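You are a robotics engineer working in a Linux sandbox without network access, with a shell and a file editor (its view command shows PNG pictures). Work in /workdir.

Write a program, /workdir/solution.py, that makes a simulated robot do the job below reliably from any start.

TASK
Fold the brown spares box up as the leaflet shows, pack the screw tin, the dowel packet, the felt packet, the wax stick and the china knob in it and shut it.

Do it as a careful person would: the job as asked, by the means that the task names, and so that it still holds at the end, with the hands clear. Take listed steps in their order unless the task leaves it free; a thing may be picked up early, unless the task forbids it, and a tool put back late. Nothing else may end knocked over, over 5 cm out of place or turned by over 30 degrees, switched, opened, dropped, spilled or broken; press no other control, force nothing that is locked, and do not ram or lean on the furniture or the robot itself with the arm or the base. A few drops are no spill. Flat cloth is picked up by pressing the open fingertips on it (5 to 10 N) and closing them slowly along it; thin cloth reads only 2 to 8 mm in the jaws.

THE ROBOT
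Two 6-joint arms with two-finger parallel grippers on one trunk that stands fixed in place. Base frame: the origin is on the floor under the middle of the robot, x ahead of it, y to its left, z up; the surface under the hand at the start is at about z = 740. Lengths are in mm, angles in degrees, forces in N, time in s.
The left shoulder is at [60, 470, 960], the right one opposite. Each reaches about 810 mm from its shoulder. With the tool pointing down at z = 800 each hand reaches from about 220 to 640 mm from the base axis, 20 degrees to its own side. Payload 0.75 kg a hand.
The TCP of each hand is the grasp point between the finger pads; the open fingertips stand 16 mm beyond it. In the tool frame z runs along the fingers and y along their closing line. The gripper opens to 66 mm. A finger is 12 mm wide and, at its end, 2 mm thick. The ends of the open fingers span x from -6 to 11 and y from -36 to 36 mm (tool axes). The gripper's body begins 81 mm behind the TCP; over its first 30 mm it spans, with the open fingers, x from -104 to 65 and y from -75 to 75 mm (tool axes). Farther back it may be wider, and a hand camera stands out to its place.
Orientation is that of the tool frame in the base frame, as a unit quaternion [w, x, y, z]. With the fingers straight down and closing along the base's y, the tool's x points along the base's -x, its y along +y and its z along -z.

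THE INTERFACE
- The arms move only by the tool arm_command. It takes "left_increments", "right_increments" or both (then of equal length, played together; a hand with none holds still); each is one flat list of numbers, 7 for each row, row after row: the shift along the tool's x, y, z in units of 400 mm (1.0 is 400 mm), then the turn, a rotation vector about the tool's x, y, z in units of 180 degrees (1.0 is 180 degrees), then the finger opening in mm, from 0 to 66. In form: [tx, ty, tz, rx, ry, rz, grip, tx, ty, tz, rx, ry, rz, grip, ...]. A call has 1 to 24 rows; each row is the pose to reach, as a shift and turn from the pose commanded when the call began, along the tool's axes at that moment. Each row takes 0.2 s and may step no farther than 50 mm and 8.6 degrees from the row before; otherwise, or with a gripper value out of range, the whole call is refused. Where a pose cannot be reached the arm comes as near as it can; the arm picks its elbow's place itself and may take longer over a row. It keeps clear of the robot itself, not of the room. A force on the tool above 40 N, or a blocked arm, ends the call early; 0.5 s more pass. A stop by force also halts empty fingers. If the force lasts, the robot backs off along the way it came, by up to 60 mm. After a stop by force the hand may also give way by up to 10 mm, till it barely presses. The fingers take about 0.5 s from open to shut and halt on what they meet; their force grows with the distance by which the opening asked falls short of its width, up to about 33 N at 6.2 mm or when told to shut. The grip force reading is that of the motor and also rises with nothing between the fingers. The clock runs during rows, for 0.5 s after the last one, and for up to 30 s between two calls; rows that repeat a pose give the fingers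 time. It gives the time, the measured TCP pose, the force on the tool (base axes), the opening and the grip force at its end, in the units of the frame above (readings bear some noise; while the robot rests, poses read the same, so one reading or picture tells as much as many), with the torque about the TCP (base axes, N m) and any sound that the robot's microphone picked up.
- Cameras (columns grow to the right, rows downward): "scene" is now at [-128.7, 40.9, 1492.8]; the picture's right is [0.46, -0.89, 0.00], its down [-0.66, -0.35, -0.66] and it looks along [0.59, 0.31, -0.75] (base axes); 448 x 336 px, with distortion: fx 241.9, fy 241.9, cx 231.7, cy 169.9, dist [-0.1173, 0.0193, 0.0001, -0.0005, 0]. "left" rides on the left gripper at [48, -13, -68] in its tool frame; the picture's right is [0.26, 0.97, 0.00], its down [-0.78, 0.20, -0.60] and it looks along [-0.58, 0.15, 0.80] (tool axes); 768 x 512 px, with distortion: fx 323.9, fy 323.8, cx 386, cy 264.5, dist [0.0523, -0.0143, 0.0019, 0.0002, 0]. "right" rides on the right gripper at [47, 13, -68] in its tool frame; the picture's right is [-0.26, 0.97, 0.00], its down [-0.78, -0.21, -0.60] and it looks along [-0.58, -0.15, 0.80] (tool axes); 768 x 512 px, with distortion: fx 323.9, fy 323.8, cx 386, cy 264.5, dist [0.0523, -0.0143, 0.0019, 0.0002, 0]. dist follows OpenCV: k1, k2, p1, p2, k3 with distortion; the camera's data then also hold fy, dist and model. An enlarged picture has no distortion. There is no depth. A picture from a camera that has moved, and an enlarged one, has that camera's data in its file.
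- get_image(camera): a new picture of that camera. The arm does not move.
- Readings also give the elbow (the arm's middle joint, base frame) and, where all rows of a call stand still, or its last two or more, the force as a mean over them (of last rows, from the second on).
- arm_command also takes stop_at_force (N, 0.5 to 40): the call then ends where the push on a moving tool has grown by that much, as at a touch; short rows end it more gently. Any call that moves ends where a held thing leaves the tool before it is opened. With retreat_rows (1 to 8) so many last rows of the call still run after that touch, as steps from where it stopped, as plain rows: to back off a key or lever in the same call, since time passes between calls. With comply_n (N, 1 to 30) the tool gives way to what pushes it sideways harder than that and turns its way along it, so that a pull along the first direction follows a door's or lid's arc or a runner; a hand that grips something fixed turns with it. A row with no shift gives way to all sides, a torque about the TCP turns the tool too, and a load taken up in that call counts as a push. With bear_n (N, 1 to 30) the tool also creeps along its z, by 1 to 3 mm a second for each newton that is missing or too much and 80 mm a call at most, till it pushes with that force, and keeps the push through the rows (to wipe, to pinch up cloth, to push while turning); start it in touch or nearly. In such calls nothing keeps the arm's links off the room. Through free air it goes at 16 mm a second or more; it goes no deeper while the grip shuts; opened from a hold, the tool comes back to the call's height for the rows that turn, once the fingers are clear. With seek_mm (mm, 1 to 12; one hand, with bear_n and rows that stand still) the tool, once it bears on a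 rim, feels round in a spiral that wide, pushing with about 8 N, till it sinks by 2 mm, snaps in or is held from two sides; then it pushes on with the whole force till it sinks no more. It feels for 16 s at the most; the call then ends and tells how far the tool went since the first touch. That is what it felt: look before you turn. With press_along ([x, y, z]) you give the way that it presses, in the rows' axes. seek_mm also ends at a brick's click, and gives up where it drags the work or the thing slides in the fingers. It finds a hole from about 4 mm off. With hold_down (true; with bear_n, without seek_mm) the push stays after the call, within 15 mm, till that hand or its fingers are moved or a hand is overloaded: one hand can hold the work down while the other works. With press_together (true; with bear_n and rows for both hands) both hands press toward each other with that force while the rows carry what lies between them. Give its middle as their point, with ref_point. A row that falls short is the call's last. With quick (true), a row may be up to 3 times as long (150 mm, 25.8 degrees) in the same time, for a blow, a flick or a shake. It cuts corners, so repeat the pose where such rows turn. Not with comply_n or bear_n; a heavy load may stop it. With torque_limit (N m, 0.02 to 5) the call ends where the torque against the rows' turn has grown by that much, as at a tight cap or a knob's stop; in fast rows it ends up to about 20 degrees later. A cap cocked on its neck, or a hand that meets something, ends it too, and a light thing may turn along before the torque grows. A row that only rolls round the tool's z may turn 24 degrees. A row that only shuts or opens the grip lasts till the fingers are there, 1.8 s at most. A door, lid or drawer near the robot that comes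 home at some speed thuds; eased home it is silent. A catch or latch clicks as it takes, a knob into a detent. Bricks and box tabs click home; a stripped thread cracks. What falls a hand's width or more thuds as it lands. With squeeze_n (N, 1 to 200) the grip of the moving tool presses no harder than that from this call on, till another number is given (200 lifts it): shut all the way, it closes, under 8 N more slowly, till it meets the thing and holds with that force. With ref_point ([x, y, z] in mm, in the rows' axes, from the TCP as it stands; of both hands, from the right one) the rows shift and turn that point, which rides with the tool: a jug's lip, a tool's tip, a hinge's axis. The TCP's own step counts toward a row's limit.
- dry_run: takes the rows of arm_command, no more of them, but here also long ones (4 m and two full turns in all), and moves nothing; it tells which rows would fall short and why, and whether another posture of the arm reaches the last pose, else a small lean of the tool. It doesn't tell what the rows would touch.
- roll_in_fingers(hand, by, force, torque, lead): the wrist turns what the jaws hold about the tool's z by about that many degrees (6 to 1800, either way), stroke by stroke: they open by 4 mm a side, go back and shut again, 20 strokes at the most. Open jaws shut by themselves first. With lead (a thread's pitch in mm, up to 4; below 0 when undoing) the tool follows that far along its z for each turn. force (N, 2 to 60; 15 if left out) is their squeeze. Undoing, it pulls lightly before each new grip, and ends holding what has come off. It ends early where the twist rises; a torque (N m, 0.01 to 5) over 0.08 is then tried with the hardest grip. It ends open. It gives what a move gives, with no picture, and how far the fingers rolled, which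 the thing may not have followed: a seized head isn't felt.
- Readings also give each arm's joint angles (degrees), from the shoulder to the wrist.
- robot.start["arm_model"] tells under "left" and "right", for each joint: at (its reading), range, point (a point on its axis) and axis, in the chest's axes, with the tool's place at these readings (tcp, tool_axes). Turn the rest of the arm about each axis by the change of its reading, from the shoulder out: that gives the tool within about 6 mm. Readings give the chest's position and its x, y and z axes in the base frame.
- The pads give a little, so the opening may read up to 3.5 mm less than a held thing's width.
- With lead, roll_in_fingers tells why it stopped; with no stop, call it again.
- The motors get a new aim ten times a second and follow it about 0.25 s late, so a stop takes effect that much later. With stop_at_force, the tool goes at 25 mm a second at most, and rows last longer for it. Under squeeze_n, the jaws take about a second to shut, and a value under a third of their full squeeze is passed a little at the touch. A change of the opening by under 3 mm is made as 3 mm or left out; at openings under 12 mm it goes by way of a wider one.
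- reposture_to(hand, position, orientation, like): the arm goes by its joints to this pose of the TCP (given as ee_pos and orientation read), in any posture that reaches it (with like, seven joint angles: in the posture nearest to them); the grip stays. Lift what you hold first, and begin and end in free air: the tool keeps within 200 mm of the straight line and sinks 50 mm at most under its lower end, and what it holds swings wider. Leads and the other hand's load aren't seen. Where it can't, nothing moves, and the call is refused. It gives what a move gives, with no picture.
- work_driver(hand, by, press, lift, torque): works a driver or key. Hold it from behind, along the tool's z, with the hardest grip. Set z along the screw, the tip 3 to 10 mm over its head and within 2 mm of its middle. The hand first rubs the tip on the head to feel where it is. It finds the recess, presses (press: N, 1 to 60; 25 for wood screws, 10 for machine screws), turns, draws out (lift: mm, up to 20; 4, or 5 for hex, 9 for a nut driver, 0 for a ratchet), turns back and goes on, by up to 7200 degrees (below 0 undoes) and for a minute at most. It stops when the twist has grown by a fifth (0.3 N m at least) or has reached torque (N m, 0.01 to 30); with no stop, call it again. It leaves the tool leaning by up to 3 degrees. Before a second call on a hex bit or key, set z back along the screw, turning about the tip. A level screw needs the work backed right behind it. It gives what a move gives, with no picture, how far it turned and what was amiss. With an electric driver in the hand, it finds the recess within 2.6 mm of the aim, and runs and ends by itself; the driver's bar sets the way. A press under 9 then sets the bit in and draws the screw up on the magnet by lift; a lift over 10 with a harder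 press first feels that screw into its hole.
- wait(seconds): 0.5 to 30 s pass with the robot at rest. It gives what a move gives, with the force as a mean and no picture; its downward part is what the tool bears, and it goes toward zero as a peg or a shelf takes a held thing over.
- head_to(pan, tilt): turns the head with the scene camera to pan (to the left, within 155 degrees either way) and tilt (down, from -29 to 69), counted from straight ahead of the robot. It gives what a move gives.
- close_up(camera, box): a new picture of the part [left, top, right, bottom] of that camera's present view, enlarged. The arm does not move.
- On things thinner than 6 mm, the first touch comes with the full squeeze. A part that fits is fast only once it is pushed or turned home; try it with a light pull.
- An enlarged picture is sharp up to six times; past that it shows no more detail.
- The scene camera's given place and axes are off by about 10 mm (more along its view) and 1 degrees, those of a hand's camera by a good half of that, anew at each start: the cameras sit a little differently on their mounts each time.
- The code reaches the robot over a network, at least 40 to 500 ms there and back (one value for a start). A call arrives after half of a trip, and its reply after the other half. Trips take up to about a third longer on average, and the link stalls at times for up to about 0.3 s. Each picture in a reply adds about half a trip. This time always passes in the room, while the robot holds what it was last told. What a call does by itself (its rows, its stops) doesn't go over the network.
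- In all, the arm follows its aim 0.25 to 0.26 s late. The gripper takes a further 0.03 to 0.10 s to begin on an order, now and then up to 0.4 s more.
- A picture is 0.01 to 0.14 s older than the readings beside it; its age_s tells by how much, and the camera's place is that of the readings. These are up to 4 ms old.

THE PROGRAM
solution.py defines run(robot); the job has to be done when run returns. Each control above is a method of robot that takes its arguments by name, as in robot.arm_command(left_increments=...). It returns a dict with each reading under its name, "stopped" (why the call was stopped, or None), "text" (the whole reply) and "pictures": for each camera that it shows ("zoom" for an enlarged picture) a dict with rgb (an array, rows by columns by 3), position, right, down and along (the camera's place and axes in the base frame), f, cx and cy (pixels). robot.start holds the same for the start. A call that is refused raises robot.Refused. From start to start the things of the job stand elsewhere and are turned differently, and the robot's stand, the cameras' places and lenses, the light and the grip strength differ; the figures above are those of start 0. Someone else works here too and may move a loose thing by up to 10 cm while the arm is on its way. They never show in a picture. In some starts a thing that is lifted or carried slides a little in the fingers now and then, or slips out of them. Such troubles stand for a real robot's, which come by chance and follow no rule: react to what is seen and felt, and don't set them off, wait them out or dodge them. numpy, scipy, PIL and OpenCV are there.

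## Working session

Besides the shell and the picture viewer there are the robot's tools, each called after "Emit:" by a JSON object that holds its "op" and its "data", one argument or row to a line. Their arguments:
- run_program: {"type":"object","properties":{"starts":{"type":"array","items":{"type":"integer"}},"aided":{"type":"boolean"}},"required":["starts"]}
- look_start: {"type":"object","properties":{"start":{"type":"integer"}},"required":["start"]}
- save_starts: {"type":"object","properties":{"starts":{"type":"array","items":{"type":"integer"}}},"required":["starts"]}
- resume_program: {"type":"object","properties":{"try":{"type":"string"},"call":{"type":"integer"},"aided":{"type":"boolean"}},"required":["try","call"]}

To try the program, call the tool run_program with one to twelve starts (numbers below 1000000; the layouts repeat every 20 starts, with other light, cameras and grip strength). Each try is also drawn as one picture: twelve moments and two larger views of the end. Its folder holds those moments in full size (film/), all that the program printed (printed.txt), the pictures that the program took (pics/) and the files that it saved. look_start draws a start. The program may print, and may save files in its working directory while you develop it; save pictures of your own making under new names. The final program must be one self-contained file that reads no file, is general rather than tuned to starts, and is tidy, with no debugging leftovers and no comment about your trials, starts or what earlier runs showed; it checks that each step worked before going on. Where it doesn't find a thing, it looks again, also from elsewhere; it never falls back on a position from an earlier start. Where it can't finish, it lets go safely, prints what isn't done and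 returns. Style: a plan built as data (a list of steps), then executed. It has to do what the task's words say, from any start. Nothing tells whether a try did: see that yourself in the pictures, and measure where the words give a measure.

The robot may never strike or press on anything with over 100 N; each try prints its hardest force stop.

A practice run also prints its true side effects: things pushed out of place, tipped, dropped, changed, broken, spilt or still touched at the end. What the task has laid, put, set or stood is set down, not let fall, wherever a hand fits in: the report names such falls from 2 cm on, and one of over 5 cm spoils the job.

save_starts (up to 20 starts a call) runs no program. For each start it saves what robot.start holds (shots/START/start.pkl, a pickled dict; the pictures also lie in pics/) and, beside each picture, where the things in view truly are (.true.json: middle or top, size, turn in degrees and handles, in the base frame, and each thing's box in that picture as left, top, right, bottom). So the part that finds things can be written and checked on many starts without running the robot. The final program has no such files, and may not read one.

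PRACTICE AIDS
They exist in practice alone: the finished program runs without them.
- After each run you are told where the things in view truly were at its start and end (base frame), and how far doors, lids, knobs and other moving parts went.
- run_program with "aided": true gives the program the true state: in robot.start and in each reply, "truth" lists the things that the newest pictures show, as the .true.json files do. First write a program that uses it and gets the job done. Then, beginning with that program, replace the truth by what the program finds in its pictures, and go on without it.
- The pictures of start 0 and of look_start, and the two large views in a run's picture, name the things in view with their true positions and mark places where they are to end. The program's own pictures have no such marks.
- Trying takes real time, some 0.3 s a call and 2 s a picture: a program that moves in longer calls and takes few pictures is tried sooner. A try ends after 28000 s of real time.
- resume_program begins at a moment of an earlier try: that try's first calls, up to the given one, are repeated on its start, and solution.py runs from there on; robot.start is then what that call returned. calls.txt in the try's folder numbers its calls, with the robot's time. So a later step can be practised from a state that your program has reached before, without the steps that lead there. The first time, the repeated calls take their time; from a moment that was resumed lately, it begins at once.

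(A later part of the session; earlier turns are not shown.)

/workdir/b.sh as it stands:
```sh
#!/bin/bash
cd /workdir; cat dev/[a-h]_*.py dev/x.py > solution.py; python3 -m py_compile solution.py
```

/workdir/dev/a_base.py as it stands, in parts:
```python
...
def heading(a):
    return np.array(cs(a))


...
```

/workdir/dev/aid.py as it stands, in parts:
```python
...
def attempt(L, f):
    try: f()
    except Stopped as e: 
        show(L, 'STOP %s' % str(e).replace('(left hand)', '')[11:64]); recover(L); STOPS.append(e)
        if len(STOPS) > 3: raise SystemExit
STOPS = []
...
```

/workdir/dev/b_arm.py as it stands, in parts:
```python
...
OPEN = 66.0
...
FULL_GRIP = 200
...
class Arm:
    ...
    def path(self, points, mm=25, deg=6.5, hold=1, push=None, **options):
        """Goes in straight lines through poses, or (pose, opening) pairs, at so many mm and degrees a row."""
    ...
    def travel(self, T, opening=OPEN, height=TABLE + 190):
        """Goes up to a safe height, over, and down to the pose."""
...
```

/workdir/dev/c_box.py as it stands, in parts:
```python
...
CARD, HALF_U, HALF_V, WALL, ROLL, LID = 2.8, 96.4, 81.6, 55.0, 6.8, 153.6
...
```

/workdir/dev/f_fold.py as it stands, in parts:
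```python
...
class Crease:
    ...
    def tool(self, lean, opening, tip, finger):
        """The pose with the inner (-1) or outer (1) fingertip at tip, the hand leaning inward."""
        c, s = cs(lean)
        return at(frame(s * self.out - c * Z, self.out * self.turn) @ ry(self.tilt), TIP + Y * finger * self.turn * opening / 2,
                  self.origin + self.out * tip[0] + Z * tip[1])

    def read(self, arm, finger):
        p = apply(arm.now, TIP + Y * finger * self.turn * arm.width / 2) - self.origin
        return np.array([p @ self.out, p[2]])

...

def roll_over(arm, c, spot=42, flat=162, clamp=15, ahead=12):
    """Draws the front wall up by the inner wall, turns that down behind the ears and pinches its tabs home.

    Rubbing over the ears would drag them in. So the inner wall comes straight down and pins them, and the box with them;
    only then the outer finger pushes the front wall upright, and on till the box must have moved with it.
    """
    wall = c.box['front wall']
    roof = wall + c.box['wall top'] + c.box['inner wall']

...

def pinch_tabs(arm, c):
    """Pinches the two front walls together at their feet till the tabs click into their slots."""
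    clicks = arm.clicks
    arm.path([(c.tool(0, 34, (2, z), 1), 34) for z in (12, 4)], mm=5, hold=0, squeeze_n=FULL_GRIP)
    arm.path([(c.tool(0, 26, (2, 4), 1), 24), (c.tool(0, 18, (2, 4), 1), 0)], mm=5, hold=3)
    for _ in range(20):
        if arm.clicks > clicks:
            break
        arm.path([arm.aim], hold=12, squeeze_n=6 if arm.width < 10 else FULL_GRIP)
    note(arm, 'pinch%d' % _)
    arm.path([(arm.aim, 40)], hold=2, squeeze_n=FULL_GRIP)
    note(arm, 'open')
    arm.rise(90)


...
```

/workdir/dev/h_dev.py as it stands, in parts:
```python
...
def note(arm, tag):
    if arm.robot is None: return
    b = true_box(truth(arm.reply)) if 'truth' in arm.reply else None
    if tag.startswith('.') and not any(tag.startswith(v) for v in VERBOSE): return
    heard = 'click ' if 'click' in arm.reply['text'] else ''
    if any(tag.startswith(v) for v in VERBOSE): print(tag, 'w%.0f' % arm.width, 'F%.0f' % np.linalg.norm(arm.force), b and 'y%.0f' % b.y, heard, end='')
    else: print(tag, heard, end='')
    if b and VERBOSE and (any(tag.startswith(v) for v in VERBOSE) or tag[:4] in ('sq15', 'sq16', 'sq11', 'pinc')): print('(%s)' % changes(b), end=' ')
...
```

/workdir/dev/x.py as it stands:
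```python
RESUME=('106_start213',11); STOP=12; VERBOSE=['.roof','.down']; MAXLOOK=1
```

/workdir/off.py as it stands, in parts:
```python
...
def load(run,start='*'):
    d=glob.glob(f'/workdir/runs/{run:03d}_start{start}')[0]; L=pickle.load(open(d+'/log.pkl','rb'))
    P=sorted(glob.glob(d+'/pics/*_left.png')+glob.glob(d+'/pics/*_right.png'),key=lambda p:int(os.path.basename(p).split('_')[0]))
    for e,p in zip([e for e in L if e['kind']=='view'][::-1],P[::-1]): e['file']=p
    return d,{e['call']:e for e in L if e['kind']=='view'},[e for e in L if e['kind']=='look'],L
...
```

```bash
cd /workdir && cat dev/c_box.py; sed -n 1,400p dev/b_arm.py
```

```text
# ---------------------------------------------------------------- the box

CARD, HALF_U, HALF_V, WALL, ROLL, LID = 2.8, 96.4, 81.6, 55.0, 6.8, 153.6


def mirrored(half):
    return half + [(-u, v) for u, v in reversed(half)]


def flipped(polygon, su, sv):
    return [(su * u, sv * v) for u, v in polygon]


EAR = [(99.3, 78.2), (149.9, 78.2), (149.9, 118), (140.5, 138.4), (99.3, 138.4)]
WING = [(92.3, 143), (97.5, 143), (110.5, 150.5), (122, 163), (131.5, 178), (139.3, 194.5), (139.3, 265.2),
        (94, 283), (92.3, 283)]
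SIDE_WALL = [(96.4, -78.2), (151.7, -78.2), (151.7, 78.2), (96.4, 78.2)]
# For each panel, in the flat blank (u across, v toward the lid): its parent, a point of its crease,
# the way it points from there, and its outline.
PANELS = {
    'base': (None, None, None, mirrored([(96.4, -81.6), (96.4, 81.6)])),
    'left side': ('base', (-96.4, 0), (-1, 0), flipped(SIDE_WALL, -1, 1)),
    'right side': ('base', (96.4, 0), (1, 0), SIDE_WALL),
    'left front ear': ('left side', (0, -78.2), (0, -1), flipped(EAR, -1, -1)),
    'right front ear': ('right side', (0, -78.2), (0, -1), flipped(EAR, 1, -1)),
    'left back ear': ('left side', (0, 78.2), (0, 1), flipped(EAR, -1, 1)),
    'right back ear': ('right side', (0, 78.2), (0, 1), EAR),
    'front wall': ('base', (0, -81.6), (0, -1), mirrored([(96.4, -81.6), (96.4, -136.6)])),
    'wall top': ('front wall', (0, -136.6), (0, -1), mirrored([(93.8, -136.6), (93.8, -143.4)])),
    'inner wall': ('wall top', (0, -143.4), (0, -1), mirrored(
        [(93.8, -143.4), (91, -196.8), (71.2, -196.8), (69.7, -199.8), (36.6, -199.8), (35, -196.8)])),
    'back wall': ('base', (0, 81.6), (0, 1), mirrored([(96.4, 81.6), (96.4, 136.4)])),
    'lid': ('back wall', (0, 136.4), (0, 1), mirrored([(92.3, 136.4), (92.3, 290)])),
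    'left lid wing': ('lid', (-92.3, 0), (-1, 0), flipped(WING, -1, 1)),
    'right lid wing': ('lid', (92.3, 0), (1, 0), WING),
    'lid flap': ('lid', (0, 290), (0, 1), mirrored([(87.6, 290), (75.8, 337)])),
}
NAMES = list(PANELS)
HINGES = NAMES[1:]


def lineage(name):
    return [] if name is None else [name] + lineage(PANELS[name][0])


def ears_of(side):
    return [name for name in HINGES if PANELS[name][0] == side]


def hinge_axis(name):
    way = PANELS[name][2]
    return np.array([way[1], -way[0], 0.0])


def edge_samples(step=5.0):
    """Points along the panels' edges: panel, place, direction, outward normal, and 1 for a cut or 0 for a crease."""
    rows = []
    for k, name in enumerate(NAMES):
        polygon = np.array(PANELS[name][3], float)
        for a, b in zip(polygon, np.roll(polygon, -1, 0)):
            d = unit(b - a)
            n = np.array([d[1], -d[0]])
            if in_polygon(polygon, ((a + b) / 2 + .3 * n)[None])[0]:
                n = -n
            count = round(np.linalg.norm(b - a) / step)
            for p in a + np.outer((np.arange(count) + .5) / max(count, 1), b - a):
                beside = [o for o in NAMES if o != name and in_polygon(PANELS[o][3], (p + .5 * n)[None])[0]]
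                if not any(PANELS[o][0] == name for o in beside):
                    rows.append((k, *p, *d, *n, PANELS[name][0] not in beside))
    return np.array(rows)


EDGES = edge_samples()
CARRIES = {name: np.array([name in lineage(other) for other in NAMES]) for name in NAMES}


class Box:
    """Where the box lies and how far each crease is folded."""

    def __init__(self, x, y, yaw, angles=None):
        self.x, self.y, self.yaw = x, y, yaw
        self.angles = dict(angles or dict.fromkeys(HINGES, 0.0))
        self.pose = pose(rz(yaw), (x, y, TABLE + CARD / 2))

    def __getitem__(self, name):
        return self.angles[name]

    def placed(self, x, y, yaw):
        return Box(x, y, yaw, self.angles)

    def folded(self, angles):
        return Box(self.x, self.y, self.yaw, {**self.angles, **angles})

    def edges(self, view, panels=None):
        _, P, _, normal, bare = seen_edges(view, self, panels)
        return P, normal, bare

    def panels(self):
        """For each panel, the pose that takes its flat coordinates into the room."""
        T = {'base': self.pose}
        for name in HINGES:
            parent, point, way, _ = PANELS[name]
            R = ry(-way[0] * self[name]) if way[0] else rx(way[1] * self[name])
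            T[name] = T[parent] @ at(R, (*point, 0), (*point, 0))
        return T


def first_hit(panels, eye, rays):
    """The multiple of each ray at which it first meets a panel."""
    best = np.full(len(rays), np.inf)
    for name, T in panels.items():
        o, d = (eye - T[:3, 3]) @ T[:3, :3], rays @ T[:3, :3]
        s = -o[2] / (d[:, 2] + 1e-9)
        hit = (s > 0) & (s < best) & in_polygon(PANELS[name][3], o[:2] + s[:, None] * d[:, :2])
        best[hit] = s[hit]
    return best


# ---------------------------------------------------------------- the arms

SIDE = {'left': -1, 'right': 1}
Q_LOW = np.array([-175, -104, 2, -175, -105, -175.0])
Q_HIGH = np.array([175, 70, 178, 175, 126, 175.0])
ELBOW_BEND, LINK, HAND = 59.55, 300.0, 199.7
TOOL_AXES = np.array([[0, 0, 1], [0, 1, 0], [-1, 0, 0.0]])
DOWN = frame(-Z, Y)
OPEN = 66.0
TIP = np.array([3.3, 0, 16])
FULL_GRIP = 200
MOUNT = {name: pose(frame([-.577, -.153 * m, .802], [-.778, -.205 * m, -.597]), [47.4, 12.5 * m, -68.4])
         for name, m in SIDE.items()}


def shoulder(name):
    return np.array([60, -470.0 * SIDE[name], 960])


def chain(name, q):
    """The tool's pose, and a point and the direction of each joint's axis."""
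    m, S = SIDE[name], shoulder(name)
    R1 = rz(m * q[0])
    R2 = R1 @ ry(q[1])
    R3 = R2 @ ry(q[2] - 90)
    R4 = R3 @ rx(m * q[3])
    R5 = R4 @ ry(q[4])
    R6 = R5 @ rx(m * q[5])
    E = S + R2 @ [ELBOW_BEND, 0, LINK]
    W = E + R3[:, 0] * LINK
    axes = np.array([m * Z, R1[:, 1], R1[:, 1], m * R3[:, 0], R4[:, 1], m * R5[:, 0]])
    return pose(R6 @ TOOL_AXES, W + R6[:, 0] * HAND), np.array([S, S, E, W, W, W]), axes


def fk(name, q):
    return chain(name, q)[0]


def ik(name, T, near=None):
    m, R6 = SIDE[name], T[:3, :3] @ TOOL_AXES.T
    d = T[:3, 3] - HAND * R6[:, 0] - shoulder(name)
    a, b, span = math.hypot(ELBOW_BEND, LINK), LINK, np.linalg.norm(d)
    if not 80 < span < a + b - 0.01:
        return None
    q1, up = bearing(d), bearing([math.hypot(d[0], d[1]), d[2]])
    q2 = 90 - up - math.degrees(math.acos((a * a + span * span - b * b) / (2 * a * span))) - bearing([LINK, ELBOW_BEND])
    q3 = 90 - up + math.degrees(math.acos((b * b + span * span - a * a) / (2 * b * span))) - q2
    M = (rz(q1) @ ry(q2 + q3 - 90)).T @ R6
    q5 = math.degrees(math.acos(np.clip(M[0, 0], -1, 1)))
    both = [np.array([m * q1, q2, q3, m * bearing([-s * M[2, 0], s * M[1, 0]]), s * q5,
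                      m * bearing([s * M[0, 2], s * M[0, 1]])]) for s in (1, -1)]
    return both[0] if near is None else min(both, key=lambda q: np.abs(q - near)[3:].sum())


def lead(name, q, way, push=None):
    """How far the soft joints must be told beyond q to get there against sag and friction, and to push with a force."""
    T, P, A = chain(name, q)
    masses = [((P[1] + P[2]) / 2, 0.8, 1), ((P[2] + P[3]) / 2, 0.7, 2), (0.6 * P[3] + 0.4 * T[:3, 3], 0.8, 5)]
    weight = sum(-9.81e-3 * mass * np.cross(A, p - P)[:, 2] * (np.arange(6) <= link) for p, mass, link in masses)
    friction = np.array([.2, .6, .5, .1, .15, .03])
    torque = friction * way
    if push is not None:
        torque = torque + np.cross(A, T[:3, 3] - P) @ push / 1000
    side = np.clip(torque / friction, -1, 1)
    play = np.array([.19, .42 + .09 * abs(weight[1]), .41, .17, .22, .18])
    sag = np.array([0, .15, 0, 0, 0, 0]) + np.array([0, .17, .145, .5, .55, 0]) * weight
    return side * play - sag + (torque - friction * side) / np.array([3.5, 6.5, 6.5, .9, 1.8, .5])


def margin(q):
    return min(*(q - Q_LOW), *(Q_HIGH - q), 168 - q[2])


class Slipped(Trouble):
    """What the hand carried has left it."""


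class Arm:
    """One arm, moved in true poses: the errors of its readings and the give of its joints are allowed for."""

    def __init__(self, robot, name):
        self.robot, self.name = robot, name
        self.offset, self.shift, self.mount = np.zeros(6), np.zeros(3), MOUNT[name]
        self.way, self.extra_press = np.zeros(6), 0.0
        self.carrying, self.clicks = False, 0
        self.take(robot.start)
        self.sent, self.aim_q, self.grip = self.q.copy(), self.q.copy(), self.width

    def take(self, reply):
        q = np.delete(reply[self.name + '_joint angles'], 2)
        T, P, A = chain(self.name, q)
        J = np.radians(np.cross(A, T[:3, 3] - P).T)
        self.q = q + J.T @ np.linalg.solve(J @ J.T + 16 * np.eye(3), np.array(reply[self.name + '_ee_pos']) - T[:3, 3])
        self.width, self.force = reply[self.name + '_grip_width'], np.array(reply[self.name + '_ft_force'])
        self.clicks += 'click' in reply['text']
        self.reply = reply

    def true(self, q):
        return moved(fk(self.name, q + self.offset), self.shift)

    @property
    def now(self):
        return self.true(self.q)

    @property
    def aim(self):
        return self.true(self.aim_q)

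    def joints(self, T, near=None):
        q = ik(self.name, moved(T, -self.shift), None if near is None else near + self.offset)
        return None if q is None else q - self.offset

    def room(self, *poses):
        """How far the joints stay from their limits on the way through the poses; below 0 where that can't be gone."""
        q, least = None, 999
        for T in poses:
            q = self.joints(T, q)
            if q is None:
                return -999
            least = min(least, margin(q))
        return least

    def wait(self, seconds):
        self.take(self.robot.wait(seconds=seconds))

    def swing(self, T):
        """Goes to a pose in free air by the joints."""
        q = self.joints(T)
        if q is None:
            raise Trouble('a pose is out of reach')
        way = np.sign(q - self.q)
        sent = q + lead(self.name, q, way)
        C = fk(self.name, sent)
        reply = self.robot.reposture_to(hand=self.name, position=C[:3, 3].tolist(),
                                        orientation=np.roll(Rotation.from_matrix(C[:3, :3]).as_quat(), 1).tolist(),
                                        like=np.insert(sent, 2, 0).tolist())
        self.sent, self.aim_q, self.way = sent, q, way
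        self.heed(reply)

    def heed(self, reply):
        """Takes in a move's reply. Gives the row at which a released grip cut it short, if it did."""
        self.take(reply)
        if not reply['stopped']:
            return None
        self.sent = self.q.copy()
        row = re.search(r'row (\d+).*held thing', reply['stopped'])
        if row and not self.carrying:
            return int(row.group(1))
        self.aim_q = self.q.copy()
        raise (Slipped if row else Trouble)(reply['stopped'])

    def send(self, rows, **options):
        """Plays rows of (joint angles, opening)."""
        while rows:
            start, q0, g0, flat, ends = inv(fk(self.name, self.sent)), self.sent, self.grip, [], []
            for q, g in rows:
                mm, deg = gap(fk(self.name, q0), fk(self.name, q))
                n = max(1, math.ceil(mm / 45), math.ceil(deg / 8))
                if ends and ends[-1] + n > 24:
                    break
                for f in np.arange(1, n + 1) / n:
                    D = start @ fk(self.name, q0 + (q - q0) * f)
                    flat += [*(D[:3, 3] / 400), *(rotvec(D[:3, :3]) / 180), min(OPEN, max(0, g0 + (g - g0) * f))]
                q0, g0 = q, g
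                ends.append(len(flat) // 7)
            reply = self.robot.arm_command(**{self.name + '_increments': [float(a) for a in flat]}, **options)
            self.sent, self.grip = q0, g0
            cut = self.heed(reply)
            done = len(ends) if cut is None else sum(end < cut for end in ends)
            self.grip = g0 if cut is None else rows[done][1]
            rows = rows[done:]

    def path(self, points, mm=25, deg=6.5, hold=1, push=None, **options):
        """Goes in straight lines through poses, or (pose, opening) pairs, at so many mm and degrees a row."""
        rows, A, g0, q, turned_at = [], self.aim, self.grip, self.aim_q, self.aim_q
        for point in points:
            B, g = point if isinstance(point, tuple) else (point, g0)
            far, round_by = gap(A, B)
            n = max(1, math.ceil(far / mm - 1e-6), math.ceil(round_by / deg - 1e-6))
            todo = [(i / n, 1 / n) for i in range(n, 0, -1)]
            while todo:
                f, step = todo.pop()
                ahead = self.joints(blend(A, B, f), q)
                if ahead is None or (ahead < Q_LOW).any() or (ahead > Q_HIGH).any():
                    raise Trouble('a path leaves the reach of the arm')
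                if abs(ahead[3] - q[3]) > 6 and step > .02 / n:
                    todo += [(f, step / 2), (f - step / 2, step / 2)]
                    continue
                q = ahead
                going = np.abs(q - turned_at) > 0.08
                self.way, turned_at = np.where(going, np.sign(q - turned_at), self.way), np.where(going, q, turned_at)
                rows.append((q + lead(self.name, q, self.way, push), g0 + (g - g0) * f))
            A, g0 = B, g
        self.aim_q = q
        self.send(rows + rows[-1:] * hold, **options)

    def bear(self, points, force, **options):
        """Runs through the points pressing down, and corrects the press by what is felt on the way."""
        for i in range(0, len(points), 3):
            self.path(points[i:i + 3], hold=0, push=-Z * (force + self.extra_press), **options)
            note(self, '.bear')
            self.extra_press = np.clip(self.extra_press + .6 * (force - self.force[2]), -10, 12)

    def close(self, T, force):
        """Shuts the fingers at a pose and waits till they have come to rest."""
        self.path([(T, 0)], hold=4, squeeze_n=force)
        for _ in range(8):
            before = self.width
            self.wait(.5)
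            if before - self.width < .4:
                break

    def rise(self, by):
        self.path([moved(self.aim, Z * by)], hold=0)

    def above(self, T, height, q):
        """The pose straight over T at that height, or as high as the joints allow."""
        while T[2, 3] < height - 1:
            higher = moved(T, Z * min(10, height - T[2, 3]))
            ahead = self.joints(higher, q)
            if ahead is None or margin(ahead) < 1:
                break
            T, q = higher, ahead
        return T

    def travel(self, T, opening=OPEN, height=TABLE + 190):
        """Goes up to a safe height, over, and down to the pose."""
        self.extra_press = 0.0
        up, over = self.above(self.aim, height, self.aim_q), self.above(T, height, None)
        if up[2, 3] > self.aim[2, 3] + 1:
            self.path([(up, opening)], mm=35, hold=0)
        self.swing(over)
        if over[2, 3] > T[2, 3] or self.grip != opening:
            self.path([(T, opening)], mm=30)

    def let_go(self):
        """Opens the hand and draws it back and up from wherever it is."""
        self.carrying = False
        for _ in range(3):
            T = self.aim
            back = moved(T, 8 * Z - 12 * T[:3, 2])
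            try:
                return self.path([(back, OPEN), moved(back, 40 * Z - 50 * T[:3, 2])], mm=8, squeeze_n=FULL_GRIP)
            except (Trouble, self.robot.Refused):
                continue


class Ghost(Arm):
    """A stand-in for an arm that goes through a move in thought only."""

    def __init__(self, arm):
        vars(self).update(vars(arm), robot=None, least=999)

    def wait(self, seconds):
        pass

    def swing(self, T):
        self.q = self.aim_q = self.joints(T)
        if self.room(T) < 0:
            raise Trouble('a pose is out of reach')

    def send(self, rows, **options):
        self.q = self.aim_q
        for q, self.grip in rows:
            self.least, self.width = min(self.least, margin(q)), self.grip

    def rehearse(self, move, *args):
        """How far the joints would stay from their limits; below 0 where the move can't be made."""
        try:
            move(self, *args)
        except Trouble:
            return -999
        return self.least
```

```bash
cd /workdir && cat > t36.py <<'EOF'
import pickle,glob,os,sys
for p in sorted(glob.glob('runs/*/log.pkl')):
    n=int(p.split('/')[1].split('_')[0])
    if n<85: continue
    try: L=pickle.load(open(p,'rb'))
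    except Exception as e: continue
    for e in L:
        if e['kind']=='step' and e['i']==11 and 'job' in e:
            a=e['ang']; est=e['job']['box'][4]
            if a['wall top']==0: continue
            print(p.split('/')[1],' '.join('%s %.0f/%.0f'%(k,a[n],est[n]) for k,n in (('fw','front wall'),('wt','wall top'),('iw','inner wall'),('ls','left side'),('rs','right side'),('lfe','left front ear'),('rfe','right front ear'))))
EOF
python3 t36.py; cat runs/106_start213/printed.txt | head -40; ls runs | tail -5
```

```text
086_start16 fw 65/64 wt 71/70 iw -1/-0 ls 85/86 rs 69/69 lfe 90/101 rfe 88/101
088_start16 fw 61/60 wt 72/71 iw -1/0 ls 85/84 rs 86/87 lfe 90/95 rfe 90/92
091_start0 fw 64/63 wt 71/70 iw -1/0 ls 85/84 rs 84/85 lfe 89/97 rfe 89/93
091_start16 fw 63/63 wt 72/70 iw -1/0 ls 86/85 rs 86/87 lfe 89/99 rfe 90/89
091_start18 fw 59/59 wt 72/70 iw -1/0 ls 85/83 rs 82/83 lfe 86/88 rfe 86/87
091_start7 fw 64/64 wt 71/69 iw -1/0 ls 86/83 rs 85/85 lfe 90/89 rfe 89/96
092_start18 fw 59/59 wt 72/70 iw -1/0 ls 85/83 rs 82/83 lfe 86/88 rfe 86/87
093_start7 fw 64/64 wt 71/69 iw -1/0 ls 86/83 rs 85/85 lfe 90/89 rfe 89/96
095_start18 fw 57/57 wt 72/71 iw -1/0 ls 92/93 rs 90/91 lfe 89/91 rfe 88/90
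095_start7 fw 58/58 wt 72/70 iw -1/0 ls 92/93 rs 91/91 lfe 89/91 rfe 88/91
096_start17 fw 57/57 wt 72/72 iw -1/0 ls 88/88 rs 89/90 lfe 86/90 rfe 87/90
096_start18 fw 59/58 wt 72/72 iw -1/0 ls 88/89 rs 89/90 lfe 87/90 rfe 88/91
096_start6 fw 64/63 wt 70/70 iw -1/-0 ls 92/88 rs 88/89 lfe 90/96 rfe 89/91
096_start8 fw 63/61 wt 66/72 iw 6/-0 ls 88/88 rs 89/90 lfe 87/89 rfe 88/90
097_start22 fw 57/57 wt 72/71 iw -1/0 ls 88/88 rs 89/90 lfe 87/89 rfe 87/89
097_start24 fw 59/59 wt 71/71 iw -1/-0 ls 88/88 rs 92/93 lfe 87/87 rfe 89/88
097_start25 fw 59/59 wt 71/70 iw -1/0 ls 88/87 rs 90/90 lfe 89/87 rfe 90/96
097_start29 fw 58/57 wt 71/71 iw -1/0 ls 92/92 rs 90/90 lfe 89/91 rfe 88/92
097_start30 fw 56/56 wt 72/72 iw -1/0 ls 89/90 rs 89/90 lfe 87/90 rfe 88/91
097_start31 fw 62/61 wt 71/70 iw -1/-0 ls 89/89 rs 90/90 lfe 89/96 rfe 90/94
097_start32 fw 58/57 wt 71/71 iw -1/0 ls 92/88 rs 90/91 lfe 89/94 rfe 88/90
097_start33 fw 66/65 wt 70/69 iw -1/-0 ls 89/89 rs 90/90 lfe 91/91 rfe 92/94
101_start121 fw 60/59 wt 70/71 iw 0/0 ls 86/86 rs 90/90 lfe 88/90 rfe 89/91
101_start123 fw 67/66 wt 70/70 iw -1/0 ls 89/91 rs 88/89 lfe 91/94 rfe 92/96
101_start135 fw 56/56 wt 73/72 iw -1/0 ls 89/88 rs 91/92 lfe 87/96 rfe 89/92
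101_start141 fw 62/62 wt 72/70 iw -1/0 ls 87/88 rs 89/90 lfe 88/89 rfe 88/88
101_start150 fw 62/62 wt 71/70 iw -1/0 ls 85/86 rs 89/90 lfe 86/94 rfe 87/89
101_start155 fw 58/58 wt 71/70 iw -1/0 ls 87/87 rs 90/91 lfe 88/85 rfe 89/92
101_start30 fw 64/63 wt 71/70 iw -1/0 ls 89/91 rs 90/91 lfe 89/92 rfe 90/94
101_start32 fw 60/60 wt 72/72 iw -1/0 ls 90/86 rs 89/90 lfe 88/94 rfe 88/92
106_start204 fw 65/64 wt 70/69 iw -1/-0 ls 86/85 rs 90/91 lfe 90/102 rfe 90/94
106_start208 fw 60/58 wt 72/72 iw -1/-0 ls 86/86 rs 90/91 lfe 86/87 rfe 88/90
106_start213 fw 56/55 wt 72/72 iw -1/-0 ls 87/87 rs 90/91 lfe 86/86 rfe 88/91
107_start213 fw 56/55 wt 72/72 iw -1/-0 ls 87/87 rs 90/91 lfe 86/86 rfe 88/91

0@0 
1@1 calibrated 0.97 
2@56 L >ls=21| sq76 >ls=43| sq122 >ls=70| >| sq152 >ls=83 lfe=-16 lbe=-17 B+8+1+1| L >rs=10| sq61 >rs=25| sq82 >rs=46 B-10+1-1| sq157 >rs=82 B-10+1-0| sq164 >ls=88 rs=91 rfe=-22 rbe=-23 B-16+2-1| >| 
3@398 ear118 >ls=83 lbe=68| ear148 >ls=76 lbe=87| 
4@463 ear142 >lfe=-4 rbe=57 B-48-12-12| >ls=80 lfe=-15| ear149 >rs=81 rbe=81| 
5@550 ear142 >lfe=80| 
6@585 ear136 >rs=85 rfe=80| 
7@621 L >wt=12 B-1+8-1| Backing off from squeeze: stopped in row 2 (left hand): the force on the tool passed its limit at 40 N (the readings are from after the stop); the commanded pose is now the measured one
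>wt=18 B+1+9-0| sq67 >wt=20| >| sq70 >wt=34| sq122 >wt=67| sq150 >wt=89| 
8@833 L >fw=22 B-1+9-0| >| sq76 >lfe=86 fw=36 wt=81 B-3+10-1| sq114 >ls=69 rs=74 lfe=100 rbe=76 fw=56 wt=73 B+1+16-1| 
9@956 sq95 >ls=83 lfe=93 rfe=86 rbe=80| sq94 >ls=83 lfe=89| 
10@1011 sq95 >rs=91 rfe=91| 
11@1039 .roof w52 F3 y418 (ls=89 rs=90 lfe=100 rfe=89 lbe=84 rbe=79 fw=75 wt=98) .down10 [-47.2  53.7] w51 F18 y418 (wt=91 iw=16) .down20 [-48.3  50.2] w50 F25 y418 (ls=92 lfe=103 rfe=93 fw=78 wt=83 iw=28) .down35 [-45.9  46.1] w47 F28 y417 (rfe=89 wt=58 iw=61) .down50 [-40.6  41.4] w41 F34 y414 (lfe=100 fw=84 wt=28 iw=96) .down65 [-34.3  38.6] w37 F32 y408 (fw=88 wt=8 iw=118) Backing off from roll_over: stopped in row 4 (left hand): the force on the tool passed its limit at 45 N (the readings are from after the stop); the commanded pose is now the measured one
>ls=89 rs=92 fw=59 wt=90 iw=27 B+9+9+1 ERR wt:90/56 iw:27/60| .roof w53 F4 y437 (lfe=88 fw=62 wt=55 iw=64) .down10 [-48.4  53.7] w52 F19 y437 (fw=65 wt=36 iw=83) .down20 [-49.4  52.5] w51 F29 y437 (lfe=93 rfe=95 fw=67 wt=23 iw=96) Backing off from roll_over: stopped in row 4 (left hand): the force on the tool passed its limit at 44 N (the readings are from after the stop); the commanded pose is now the measured one
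>ls=86 rs=92 fw=57 iw=15 B+1+25-0 ERR wt:90/44 iw:15/61| .roof w55 F1 y463 (ls=87 lfe=86 rfe=88 fw=60 wt=38 iw=77) .down10 [-49.9  48.2] w54 F12 y463 (ls=90 wt=35 iw=85) .down20 [-48.6  40.6] w51 F11 y463 (wt=25 iw=94) .down35 [-46.2  33.4] w50 F11 y463 (wt=23 iw=97) .down50 [-45.4  32.8] w50 F23 y462 () .down65 [-36.3  29.6] w50 F19 y457 (wt=29 iw=90) pinch19 (ls=87 fw=38 wt=51 iw=44) open >ls=93 rs=84 lbe=44 fw=49 iw=-1 B+24+26+6 q0.21 ERR ls:93/87 rs:84/89 lbe:44/84 wt:90/41 iw:-1/47 xy23,-8| >ls=85 rs=91 lbe=84 fw=93 iw=53 B+1+33+0 q0.60 ERR fw:93/46 wt:90/41 iw:53/47| press Backing off from pinch_again: stopped in row 6 (left hand): the force on the tool passed its limit at 49 N (the readings are from after the stop); the commanded pose is now the measured one
>ls=87 rs=92 fw=46 iw=81 B+1-10-0 q0.63 ERR wt:90/57 iw:81/61| FAILED roll the front wall over the ears
105_start215
106_start204
106_start208
106_start213
107_start213
```

```bash
cd /workdir && for s in 204 208; do sed -n '/^7@/,$p' runs/106_start$s/printed.txt; echo; done; grep -h '^8@' runs/101_*/printed.txt runs/097_*/printed.txt; cat runs/107_start213/printed.txt
```

```text
7@550 L >wt=0| L >wt=11 B-1+12-1| >| sq58 >wt=20 B-3+9-1| sq70 >ls=78 wt=29 B-2+10-0| sq83 >wt=40 B-2+12-1| >| sq121 >wt=66| sq149 >wt=86| 
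8@828 L >fw=1 B+2+47+0| >| L >fw=13 B-1+12-0| sq64 >fw=24| sq79 >lfe=86 fw=36 wt=78 B-2+16-1| >lfe=82| sq114 >lfe=88 rfe=85 fw=51 wt=75 B-2+20-1| sq119 >ls=68 rs=74 lfe=73 rbe=75 fw=65 wt=69 B-1+10-1| 
9@1070 sq94 >ls=82 lfe=90 rfe=92 rbe=82| sq94 >ls=82| 
10@1125 sq95 >rs=91 lfe=102 B-9+1-0| 
11@1154 .roof w53 F3 y447 (ls=88 rs=90 lfe=101 rfe=90 lbe=82 rbe=80 fw=84 wt=90) .down10 [-45.4  49.2] w51 F14 y448 (ls=92 wt=93 iw=12) .down20 [-45.1  47. ] w48 F21 y447 (wt=89 iw=19) .down35 [-41.6  38. ] w43 F16 y447 (lfe=98 fw=87 wt=70 iw=54) .down50 [-34.4  24.2] w36 F4 y445 (lfe=90 wt=97 iw=43) .down65 [-25.9  20.6] w26 F6 y446 (iw=57) pinch1 click (fw=90 wt=80 iw=100) open >ls=90 lfe=90 fw=90 wt=90 iw=90 B-0+9+0 q0.69 ERR wt:90/81| press 
12@1186

7@570 L >wt=10 B-0+8-1| sq57 >wt=20| sq70 >wt=32| sq89 >wt=46| sq122 >wt=67| sq150 >wt=88| 
8@760 L >fw=20 B-0+10-1| [t0 m10]>| sq73 >fw=27 B-2+9-1| sq83 >ls=79 lfe=96 fw=45 wt=75| sq115 >ls=69 rs=73 lfe=90 rfe=89 fw=58 B-1+9-1| 
9@909 sq94 >ls=82 wt=72| sq94 >ls=82| 
10@964 sq94 >ls=86 rs=91| 
11@992 .roof w53 F3 y456 (ls=89 rs=90 lfe=104 rfe=89 lbe=81 rbe=82 fw=81 wt=95 iw=3) .down10 [-47.7  50. ] w51 F14 y456 (wt=92 iw=13) .down20 [-47.6  48.7] w50 F26 y456 (ls=92 wt=88 iw=20) .down35 [-44.8  39.7] w45 F22 y456 (fw=86 wt=51 iw=71) .down50 [-34.5  24.2] w36 F2 y454 (lfe=90 wt=88 iw=55) .down65 [-24.7  20.5] w26 F4 y453 (fw=89 wt=96 iw=59) pinch2 click (wt=80 iw=100) open >ls=90 fw=90 wt=90 iw=90| press 
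12@1025

8@783 >| L >lfe=74 fw=18 B-1+17-1| sq70 >lfe=78 fw=30| sq88 >lfe=95 fw=46 wt=72| sq119 >ls=66 rs=75 lfe=101 rfe=85 rbe=77 fw=59 B+3+13-0 q0.67 ERR  xy3,0| 
8@764 L >fw=23| sq77 >ls=82 fw=28 ERR fw:28/34| sq85 >rs=81 lfe=88 fw=49 wt=75| sq120 >ls=73 rs=70 lfe=75 rfe=95 fw=66 wt=70 B-0+9-1| 
8@835 L >fw=22 B-1+10-0| sq76 >fw=32 wt=84| sq91 >lfe=86 fw=50 wt=74| >| sq120 >ls=74 rs=72 lfe=50 rfe=92 fw=55 B-2+22-2| 
8@825 L >fw=24 B-1+9-0| sq79 >lfe=92 fw=42 wt=79| sq115 >ls=72 rs=70 lfe=73 rfe=93 fw=62 wt=70 B-1+10-1| 
8@779 L >fw=20 B-1+12-1| sq73 >fw=31 B-2+15-1| >| sq90 >lfe=93 fw=46 wt=73| sq119 >ls=67 rs=73 lfe=104 rfe=88 rbe=78 fw=62 B+1+12-0| 
8@818 L >fw=0 B+2+50-0| >| L >lfe=74 fw=11 B-1+12-1| sq61 >fw=23| sq77 >lfe=80 fw=41 wt=79| sq114 >ls=69 rs=75 lfe=93 rfe=86 rbe=73 fw=48 wt=71 B+0+14-0| >lfe=84 rbe=81| sq119 >lfe=93 rfe=93 fw=58 B-1+19-1| 
8@741 L >fw=23 B-0+10-0| >ls=77 lfe=94| sq76 >fw=40 wt=81| sq115 >ls=70 rs=73 lfe=104 rfe=85 fw=55 wt=72 B+0+15-0| sq120 >lfe=109 rfe=92 fw=64 B-1+14-0| 
8@835 >| L >fw=20 B-0+10-1| sq73 >fw=34| sq114 >ls=79 lfe=91 fw=51 wt=72 B+0+16-1| >lfe=85| sq120 >ls=72 rs=72 lfe=101 fw=60 B-1+14-1| 
8@831 L >fw=7 B-1+12-1| >| sq57 >lfe=82 fw=26 B-2+10-1| sq82 >lfe=88 fw=43 wt=74| sq114 >ls=72 rs=71 rfe=91 fw=57 B-2+13-1| 
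8@807 L >fw=23 B-1+9-1| sq77 >fw=37 wt=80| >| sq114 >rs=75 lfe=94 rfe=86 fw=53 wt=72 B-1+17-1| sq120 >ls=71 fw=59 B-1+16-1| 
8@806 L >fw=18 B+0+12-0| >| sq70 >fw=33| sq115 >ls=70 rs=73 lfe=111 rfe=86 fw=59 wt=70| 
8@892 L >ls=81 fw=22 B-1+9-0| sq76 >fw=26 B-2+10-1| [t0 m11]>lfe=67| sq82 >lfe=76 fw=38 wt=73 B-0+11-1| sq114 >ls=75 rs=76 lfe=92 fw=52 B-2+17-0| [t0 m10]>lfe=98 rfe=85| sq119 >rs=72 rfe=91 fw=58 B-1+13-1| 
8@833 L >lfe=71 fw=22 B-1+10-1| sq76 >lfe=93 fw=40 wt=82| sq115 >ls=70 rs=74 lfe=110 rfe=85 rbe=80 fw=56 wt=72 B+2+13+0| 
8@819 L >ls=82 fw=22 B-0+10-0| sq76 >lfe=85 fw=32 B-1+18-1| >lfe=77 wt=83| sq115 >ls=68 rs=74 lfe=102 rfe=88 lbe=84 fw=60 wt=72| 
8@863 L >fw=9 B-0+11-1| sq59 >ls=82 fw=25| >lfe=94| sq80 >fw=44 wt=77| sq114 >ls=74 rs=73 lfe=108 fw=57 wt=71 B-0+11-1| 
8@837 L >fw=23| >| sq77 >lfe=86 fw=38 wt=83 B-3+8-1| sq115 >ls=71 rs=74 lfe=99 fw=54 wt=72 B+1+18-1| sq120 >lfe=75 rfe=95 fw=66 B-3+11-1| 

11@1039 .roof w65 F4 y416 (fw=66 wt=94) .roof0 w60 F13 y416 (ls=90 lfe=89 wt=99 iw=8) .roof1 w56 F28 y416 (lfe=92 rfe=92 wt=76 iw=38) .roof2 w50 F19 y418 (lfe=102 rfe=103 fw=73 wt=68 iw=48) Backing off from roll_over: stopped in row 4 (left hand): the force on the tool passed its limit at 43 N (the readings are from after the stop); the commanded pose is now the measured one
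>ls=87 rs=92 lfe=90 fw=58 wt=90 iw=18 B+1+17+0 ERR wt:90/69 iw:18/42| .roof w66 F5 y427 (ls=87 lfe=86 rfe=88 fw=59 iw=42) .roof0 w60 F2 y431 () .roof1 w55 F3 y430 () .roof2 w52 F5 y450 (wt=49 iw=69) .down35 [-45.3  24.5] w49 F5 y451 (ls=90 lfe=90 rfe=92 fw=63 wt=34 iw=86) .down50 [-43.2  24.1] w49 F10 y449 () .down65 [-38.2  23.8] w49 F10 y444 () pinch19 (lfe=88 rfe=88 fw=58 wt=40 iw=80) open RAISED stop
FAILED roll the front wall over the ears
```

```bash
cd /workdir && ls runs/106_start213/pics | awk -F_ '$1>=1000 && $1<1080' | grep png | head -40; sed -n 1035,1062p runs/106_start213/calls.txt | cut -c1-150
```

```text
1006_left.png
1011_left.png
1015_left.png
1019_left.png
1035_left.png
1039_left.png
1043_left.png
1047_left.png
1063_left.png
1067_left.png
1071_left.png
1075_left.png
1035 1476.4 s wait
1036 1479.0 s reposture_to
1037 1480.0 s wait
1038 1480.1 s get_image
1039 1481.3 s wait
1040 1484.4 s reposture_to
1041 1485.8 s arm_command
1042 1487.3 s arm_command
1043 1491.7 s arm_command
1044 1493.4 s arm_command
1045 1494.8 s arm_command
1046 1496.7 s arm_command
1047 1498.3 s arm_command
1048 1499.5 s arm_command
1049 1500.8 s arm_command
1050 1504.5 s arm_command
1051 1505.3 s arm_command
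1052 1507.3 s reposture_to
1053 1508.3 s wait
1054 1508.4 s get_image
1055 1509.6 s wait
1056 1511.6 s reposture_to
1057 1512.6 s wait
1058 1512.7 s get_image
1059 1513.9 s wait
1060 1515.6 s reposture_to
1061 1516.7 s wait
1062 1516.7 s get_image
```

```bash
cd /workdir && cat > t37.py <<'EOF'
import pickle,glob,os,sys
for p in sorted(glob.glob('runs/*/log.pkl')):
    n=int(p.split('/')[1].split('_')[0])
    if n<95: continue
    try: L=pickle.load(open(p,'rb'))
    except Exception as e: continue
    S={e['i']:e for e in L if e['kind']=='step' and 'job' in e}
    if 3 in S and 11 in S and S[11]['ang']['wall top']:
        a=S[3]['ang']; est=S[3]['job']['box'][4]; b=S[11]['ang']
        print(p.split('/')[1],' '.join('%s %.0f/%.0f'%(k,a[n],est[n]) for k,n in (('ls','left side'),('lfe','left front ear'),('lbe','left back ear'),('rs','right side'),('rfe','right front ear'),('rbe','right back ear'))),'-> %.0f %.0f'%(b['left side'],b['right side']))
EOF
python3 t37.py; grep -h '^2@' runs/101_*/printed.txt runs/106_*/printed.txt
```

```text
095_start18 ls 90/90 lfe -39/-39 lbe -39/-40 rs 90/91 rfe -17/-17 rbe -17/-18 -> 92 90
095_start7 ls 92/90 lfe -35/-34 lbe -35/-34 rs 89/90 rfe -19/-20 rbe -20/-20 -> 92 91
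096_start17 ls 87/87 lfe -22/-23 lbe -22/-23 rs 88/89 rfe -13/-13 rbe -14/-14 -> 88 89
096_start18 ls 88/88 lfe -18/-18 lbe -18/-18 rs 88/90 rfe -14/-14 rbe -14/-15 -> 88 89
096_start6 ls 90/91 lfe -34/-34 lbe -34/-35 rs 88/89 rfe -13/-14 rbe -13/-15 -> 92 88
096_start8 ls 87/87 lfe -24/-24 lbe -24/-25 rs 88/89 rfe -14/-14 rbe -15/-15 -> 88 89
097_start22 ls 86/86 lfe -27/-27 lbe -27/-27 rs 88/89 rfe -14/-14 rbe -14/-15 -> 88 89
097_start24 ls 86/87 lfe -18/-18 lbe -18/-18 rs 91/92 rfe -26/-26 rbe -26/-26 -> 88 92
097_start25 ls 87/87 lfe -24/-25 lbe -24/-24 rs 89/90 rfe -14/-15 rbe -15/-15 -> 88 90
097_start29 ls 91/91 lfe -33/-32 lbe -33/-32 rs 88/90 rfe -15/-15 rbe -16/-16 -> 92 90
097_start30 ls 89/88 lfe -27/-28 lbe -28/-28 rs 88/90 rfe -15/-16 rbe -15/-16 -> 89 89
097_start31 ls 84/80 lfe -24/-24 lbe -24/-24 rs 88/90 rfe -15/-15 rbe -15/-16 -> 89 90
097_start32 ls 90/90 lfe -30/-30 lbe -30/-30 rs 89/90 rfe -15/-15 rbe -16/-16 -> 92 90
097_start33 ls 88/88 lfe -24/-25 lbe -24/-26 rs 89/90 rfe -16/-16 rbe -16/-16 -> 89 90
101_start121 ls 85/85 lfe -13/-13 lbe -13/-13 rs 89/90 rfe -16/-17 rbe -16/-17 -> 86 90
101_start123 ls 88/89 lfe -20/-21 lbe -20/-20 rs 87/88 rfe -11/-11 rbe -11/-12 -> 89 88
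101_start135 ls 86/86 lfe -20/-21 lbe -20/-20 rs 89/91 rfe -24/-25 rbe -24/-25 -> 89 91
101_start141 ls 86/87 lfe -16/-16 lbe -15/-16 rs 88/89 rfe -15/-15 rbe -15/-15 -> 87 89
101_start150 ls 83/83 lfe -16/-16 lbe -16/-16 rs 88/89 rfe -14/-14 rbe -14/-15 -> 85 89
101_start155 ls 86/86 lfe -11/-11 lbe -11/-11 rs 88/90 rfe -16/-16 rbe -16/-18 -> 87 90
101_start30 ls 88/89 lfe -25/-25 lbe -25/-25 rs 89/91 rfe -19/-19 rbe -19/-19 -> 89 90
101_start32 ls 88/88 lfe -23/-24 lbe -23/-23 rs 88/89 rfe -13/-13 rbe -13/-14 -> 90 89
106_start204 ls 85/85 lfe -12/-12 lbe -12/-12 rs 89/90 rfe -17/-17 rbe -17/-18 -> 86 90
106_start208 ls 81/81 lfe -13/-13 lbe -13/-13 rs 88/90 rfe -15/-15 rbe -16/-17 -> 86 90
106_start213 ls 86/87 lfe -17/-18 lbe -17/-18 rs 90/91 rfe -22/-22 rbe -22/-23 -> 87 90
2@55 L >ls=22 B+10+3+1| sq77 >ls=35 B+12+2+1| sq122 >ls=70| >| sq153 >ls=85 lfe=-13 lbe=-13 B+12-1+0| [t0 m13]L >rs=19 B-12+0-1| sq73 >rs=33 B-18+3-1| [t5 m25]sq121 >rs=70| [t5 m23]sq163 >rs=87 rfe=-9 rbe=-9 B-18+2-1| >| [t5 m25]sq165 >rs=90 rfe=-17 rbe=-17 B-18-2-1| 
2@56 L >ls=24 B+10-2+1| sq80 >ls=43| sq121 >ls=69| >| sq152 >ls=86 lfe=-19 lbe=-20 B+16-0+1| [t0 m13]L >rs=14 B-11+1-1| sq66 >rs=32 B-9+2-1| [t5 m25]sq121 >rs=70| [t5 m23]sq163 >rs=88 rfe=-11 rbe=-12 B-15+1-0| >| 
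2@61 L >rs=19 B-11-1-1| sq73 >rs=27| sq85 >rs=49 B-10-1-1| sq159 >rs=83 B-10-1-1| >| sq164 >rs=91 rfe=-24 rbe=-25 B-16-0-0| >| L >ls=22 B+9+2+1| sq77 >ls=39| sq121 >ls=72| [t0 m13]sq153 >ls=87 lfe=-20 lbe=-20 B+9+0+0| >| 
2@61 L >ls=24 B+9+3+1| sq80 >ls=42| sq122 >ls=70| [t0 m15]sq152 >ls=87 lfe=-16 lbe=-15 B+16+3+1| >| L >rs=14 B-11+1-1| sq66 >rs=33 B-12+2-1| [t5 m25]sq121 >rs=67 B-11+1-1| >| [t5 m25]sq163 >rs=89 rfe=-15 rbe=-15 B-15+1-1| 
2@57 L >rs=5 B-10+2-1| [t5 m18]L >rs=28 B-9+1-1| [t5 m19]sq86 >rs=48 B-11+3-1| [t10 m25]sq159 >rs=83 B-11+2-1| >| [t5 m25]sq165 >rs=89 rfe=-15 rbe=-15 B-17-1-0| >| L >ls=23 B+8+1+1| sq78 >ls=31| sq122 >ls=69| sq152 >ls=85 lfe=-16 lbe=-16 B+13+1+0| >| 
2@59 L >rs=18 B-10-2-0| sq72 >rs=33 B-18-3-1| sq122 >rs=68 B-11-1-1| [t0 m8]>| sq163 >rs=87 rfe=-8 rbe=-8 B-19+2-1| sq165 >rs=90 rfe=-16 rbe=-17 B-18+1-0| >| L >ls=22 B+10+1+1| sq77 >ls=36 B+9+1+1| sq122 >ls=70| [t0 m12]sq153 >ls=86 lfe=-11 lbe=-11 B+19+2+1| >| 
2@57 L >ls=24| sq80 >ls=32| sq121 >ls=69| sq153 >ls=77 B+23-4+4| >| sq154 >ls=87 lfe=-25 lbe=-24 B+10-0+1| [t0 m15]L >rs=24 B-9+0-0| [t5 m23]sq80 >rs=36 B-21+3-2| [t5 m23]sq122 >rs=71| [t5 m18]sq163 >rs=85 rfe=-7 rbe=-6 B-22+1-1| >| [t5 m25]sq164 >rs=91 rfe=-19 rbe=-19 B-19-0-1| 
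2@57 L >ls=4| L >ls=26 B+9+2+1| sq83 >ls=48| [t0 m14]sq153 >ls=80 lfe=-5 lbe=-6| >| sq155 >ls=89 lfe=-23 lbe=-23 B+11-0+0| [t0 m13]L >rs=22 B-10+1-1| sq77 >rs=44| sq156 >rs=84 B-9+1-1| sq165 >rs=89 rfe=-13 rbe=-13 B-20+2-2| >| 
2@56 L >ls=22 B+9-0+0| sq77 >ls=39| [t0 m14]sq122 >ls=71| >| sq152 >ls=82 lfe=-11 lbe=-11 B+12-0+0| [t0 m14]L >ls=86 rs=5 B-10+1-1| L >rs=21 B-18+2-1| [t5 m25]sq76 >rs=34 B-11+1-0| [t5 m25]sq121 >rs=72| >| [t5 m25]sq162 >rs=90 rfe=-17 rbe=-18 B-18+0-0| 
2@61 L >rs=19 B-10+5-1| sq73 >rs=33 B-17+9-1| sq122 >rs=72| >| [t10 m25]sq162 >rs=87 rfe=-8 rbe=-9 B-21+2-1| [t10 m21]sq164 >rs=90 rfe=-16 rbe=-16 B-17+0-1| >| [t0 m14]L >ls=22| sq77 >ls=37 B+17+2+2| sq122 >ls=68| sq153 >ls=82 lfe=-12 lbe=-12 B+10+1+1| >| 
2@56 L >ls=21| sq76 >ls=43| sq122 >ls=70| >| sq152 >ls=83 lfe=-16 lbe=-17 B+8+1+1| L >rs=10| sq61 >rs=25| sq82 >rs=46 B-10+1-1| sq157 >rs=82 B-10+1-0| sq164 >ls=88 rs=91 rfe=-22 rbe=-23 B-16+2-1| >| 
```

```bash
cd /workdir && cp old/f_fold_106.py dev/f_fold.py && python3 - <<'EOF'
s=open('dev/f_fold.py').read()
a=s.index('def roll_over'); b=s.index('def pinch_tabs')
new='''def roll_over(arm, c, spot=20, flat=168, drag=12):
    """Draws the front wall upright by the inner wall, turns that down behind the ears and pinches its tabs home."""
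    wall = c.box['front wall']
    roof = wall + c.box['wall top'] + c.box['inner wall']

    def on_roof(f):
        slope = roof + (flat - roof) * min(1, f * 1.5)
        return WALL * heading(wall + (90 - wall) * f) + spot * heading(slope) + 1.4 * heading(slope - 90) - [drag * f, 0]

    def drawing(f):
        opening = OPEN
        return c.tool(-22, opening, on_roof(f), -1), opening
    arm.travel(c.tool(-22, OPEN, on_roof(0) + [10, 20], -1))
    arm.path([c.tool(-22, OPEN, on_roof(0) + [2, 3], -1)], mm=5, squeeze_n=FULL_GRIP)
    for f in np.linspace(0, 1, 9):
        arm.path([drawing(f)], mm=5, deg=3, hold=0)
        note(arm, '.roof%.1f %s' % (f, c.read(arm, -1)))
    for z in (2, 4, 6):
        arm.path([c.tool(-22, OPEN, on_roof(1) - [0, z], -1)], mm=5, deg=3, hold=0)
        note(arm, '.roofz %s' % (c.read(arm, -1)))
    raise SystemExit


'''
open('dev/f_fold.py','w').write(s[:a]+new+s[b:])
EOF
sed -i 's/raise SystemExit/raise ZeroDivisionError/' dev/f_fold.py; ./b.sh
```

```text
(no output)
```

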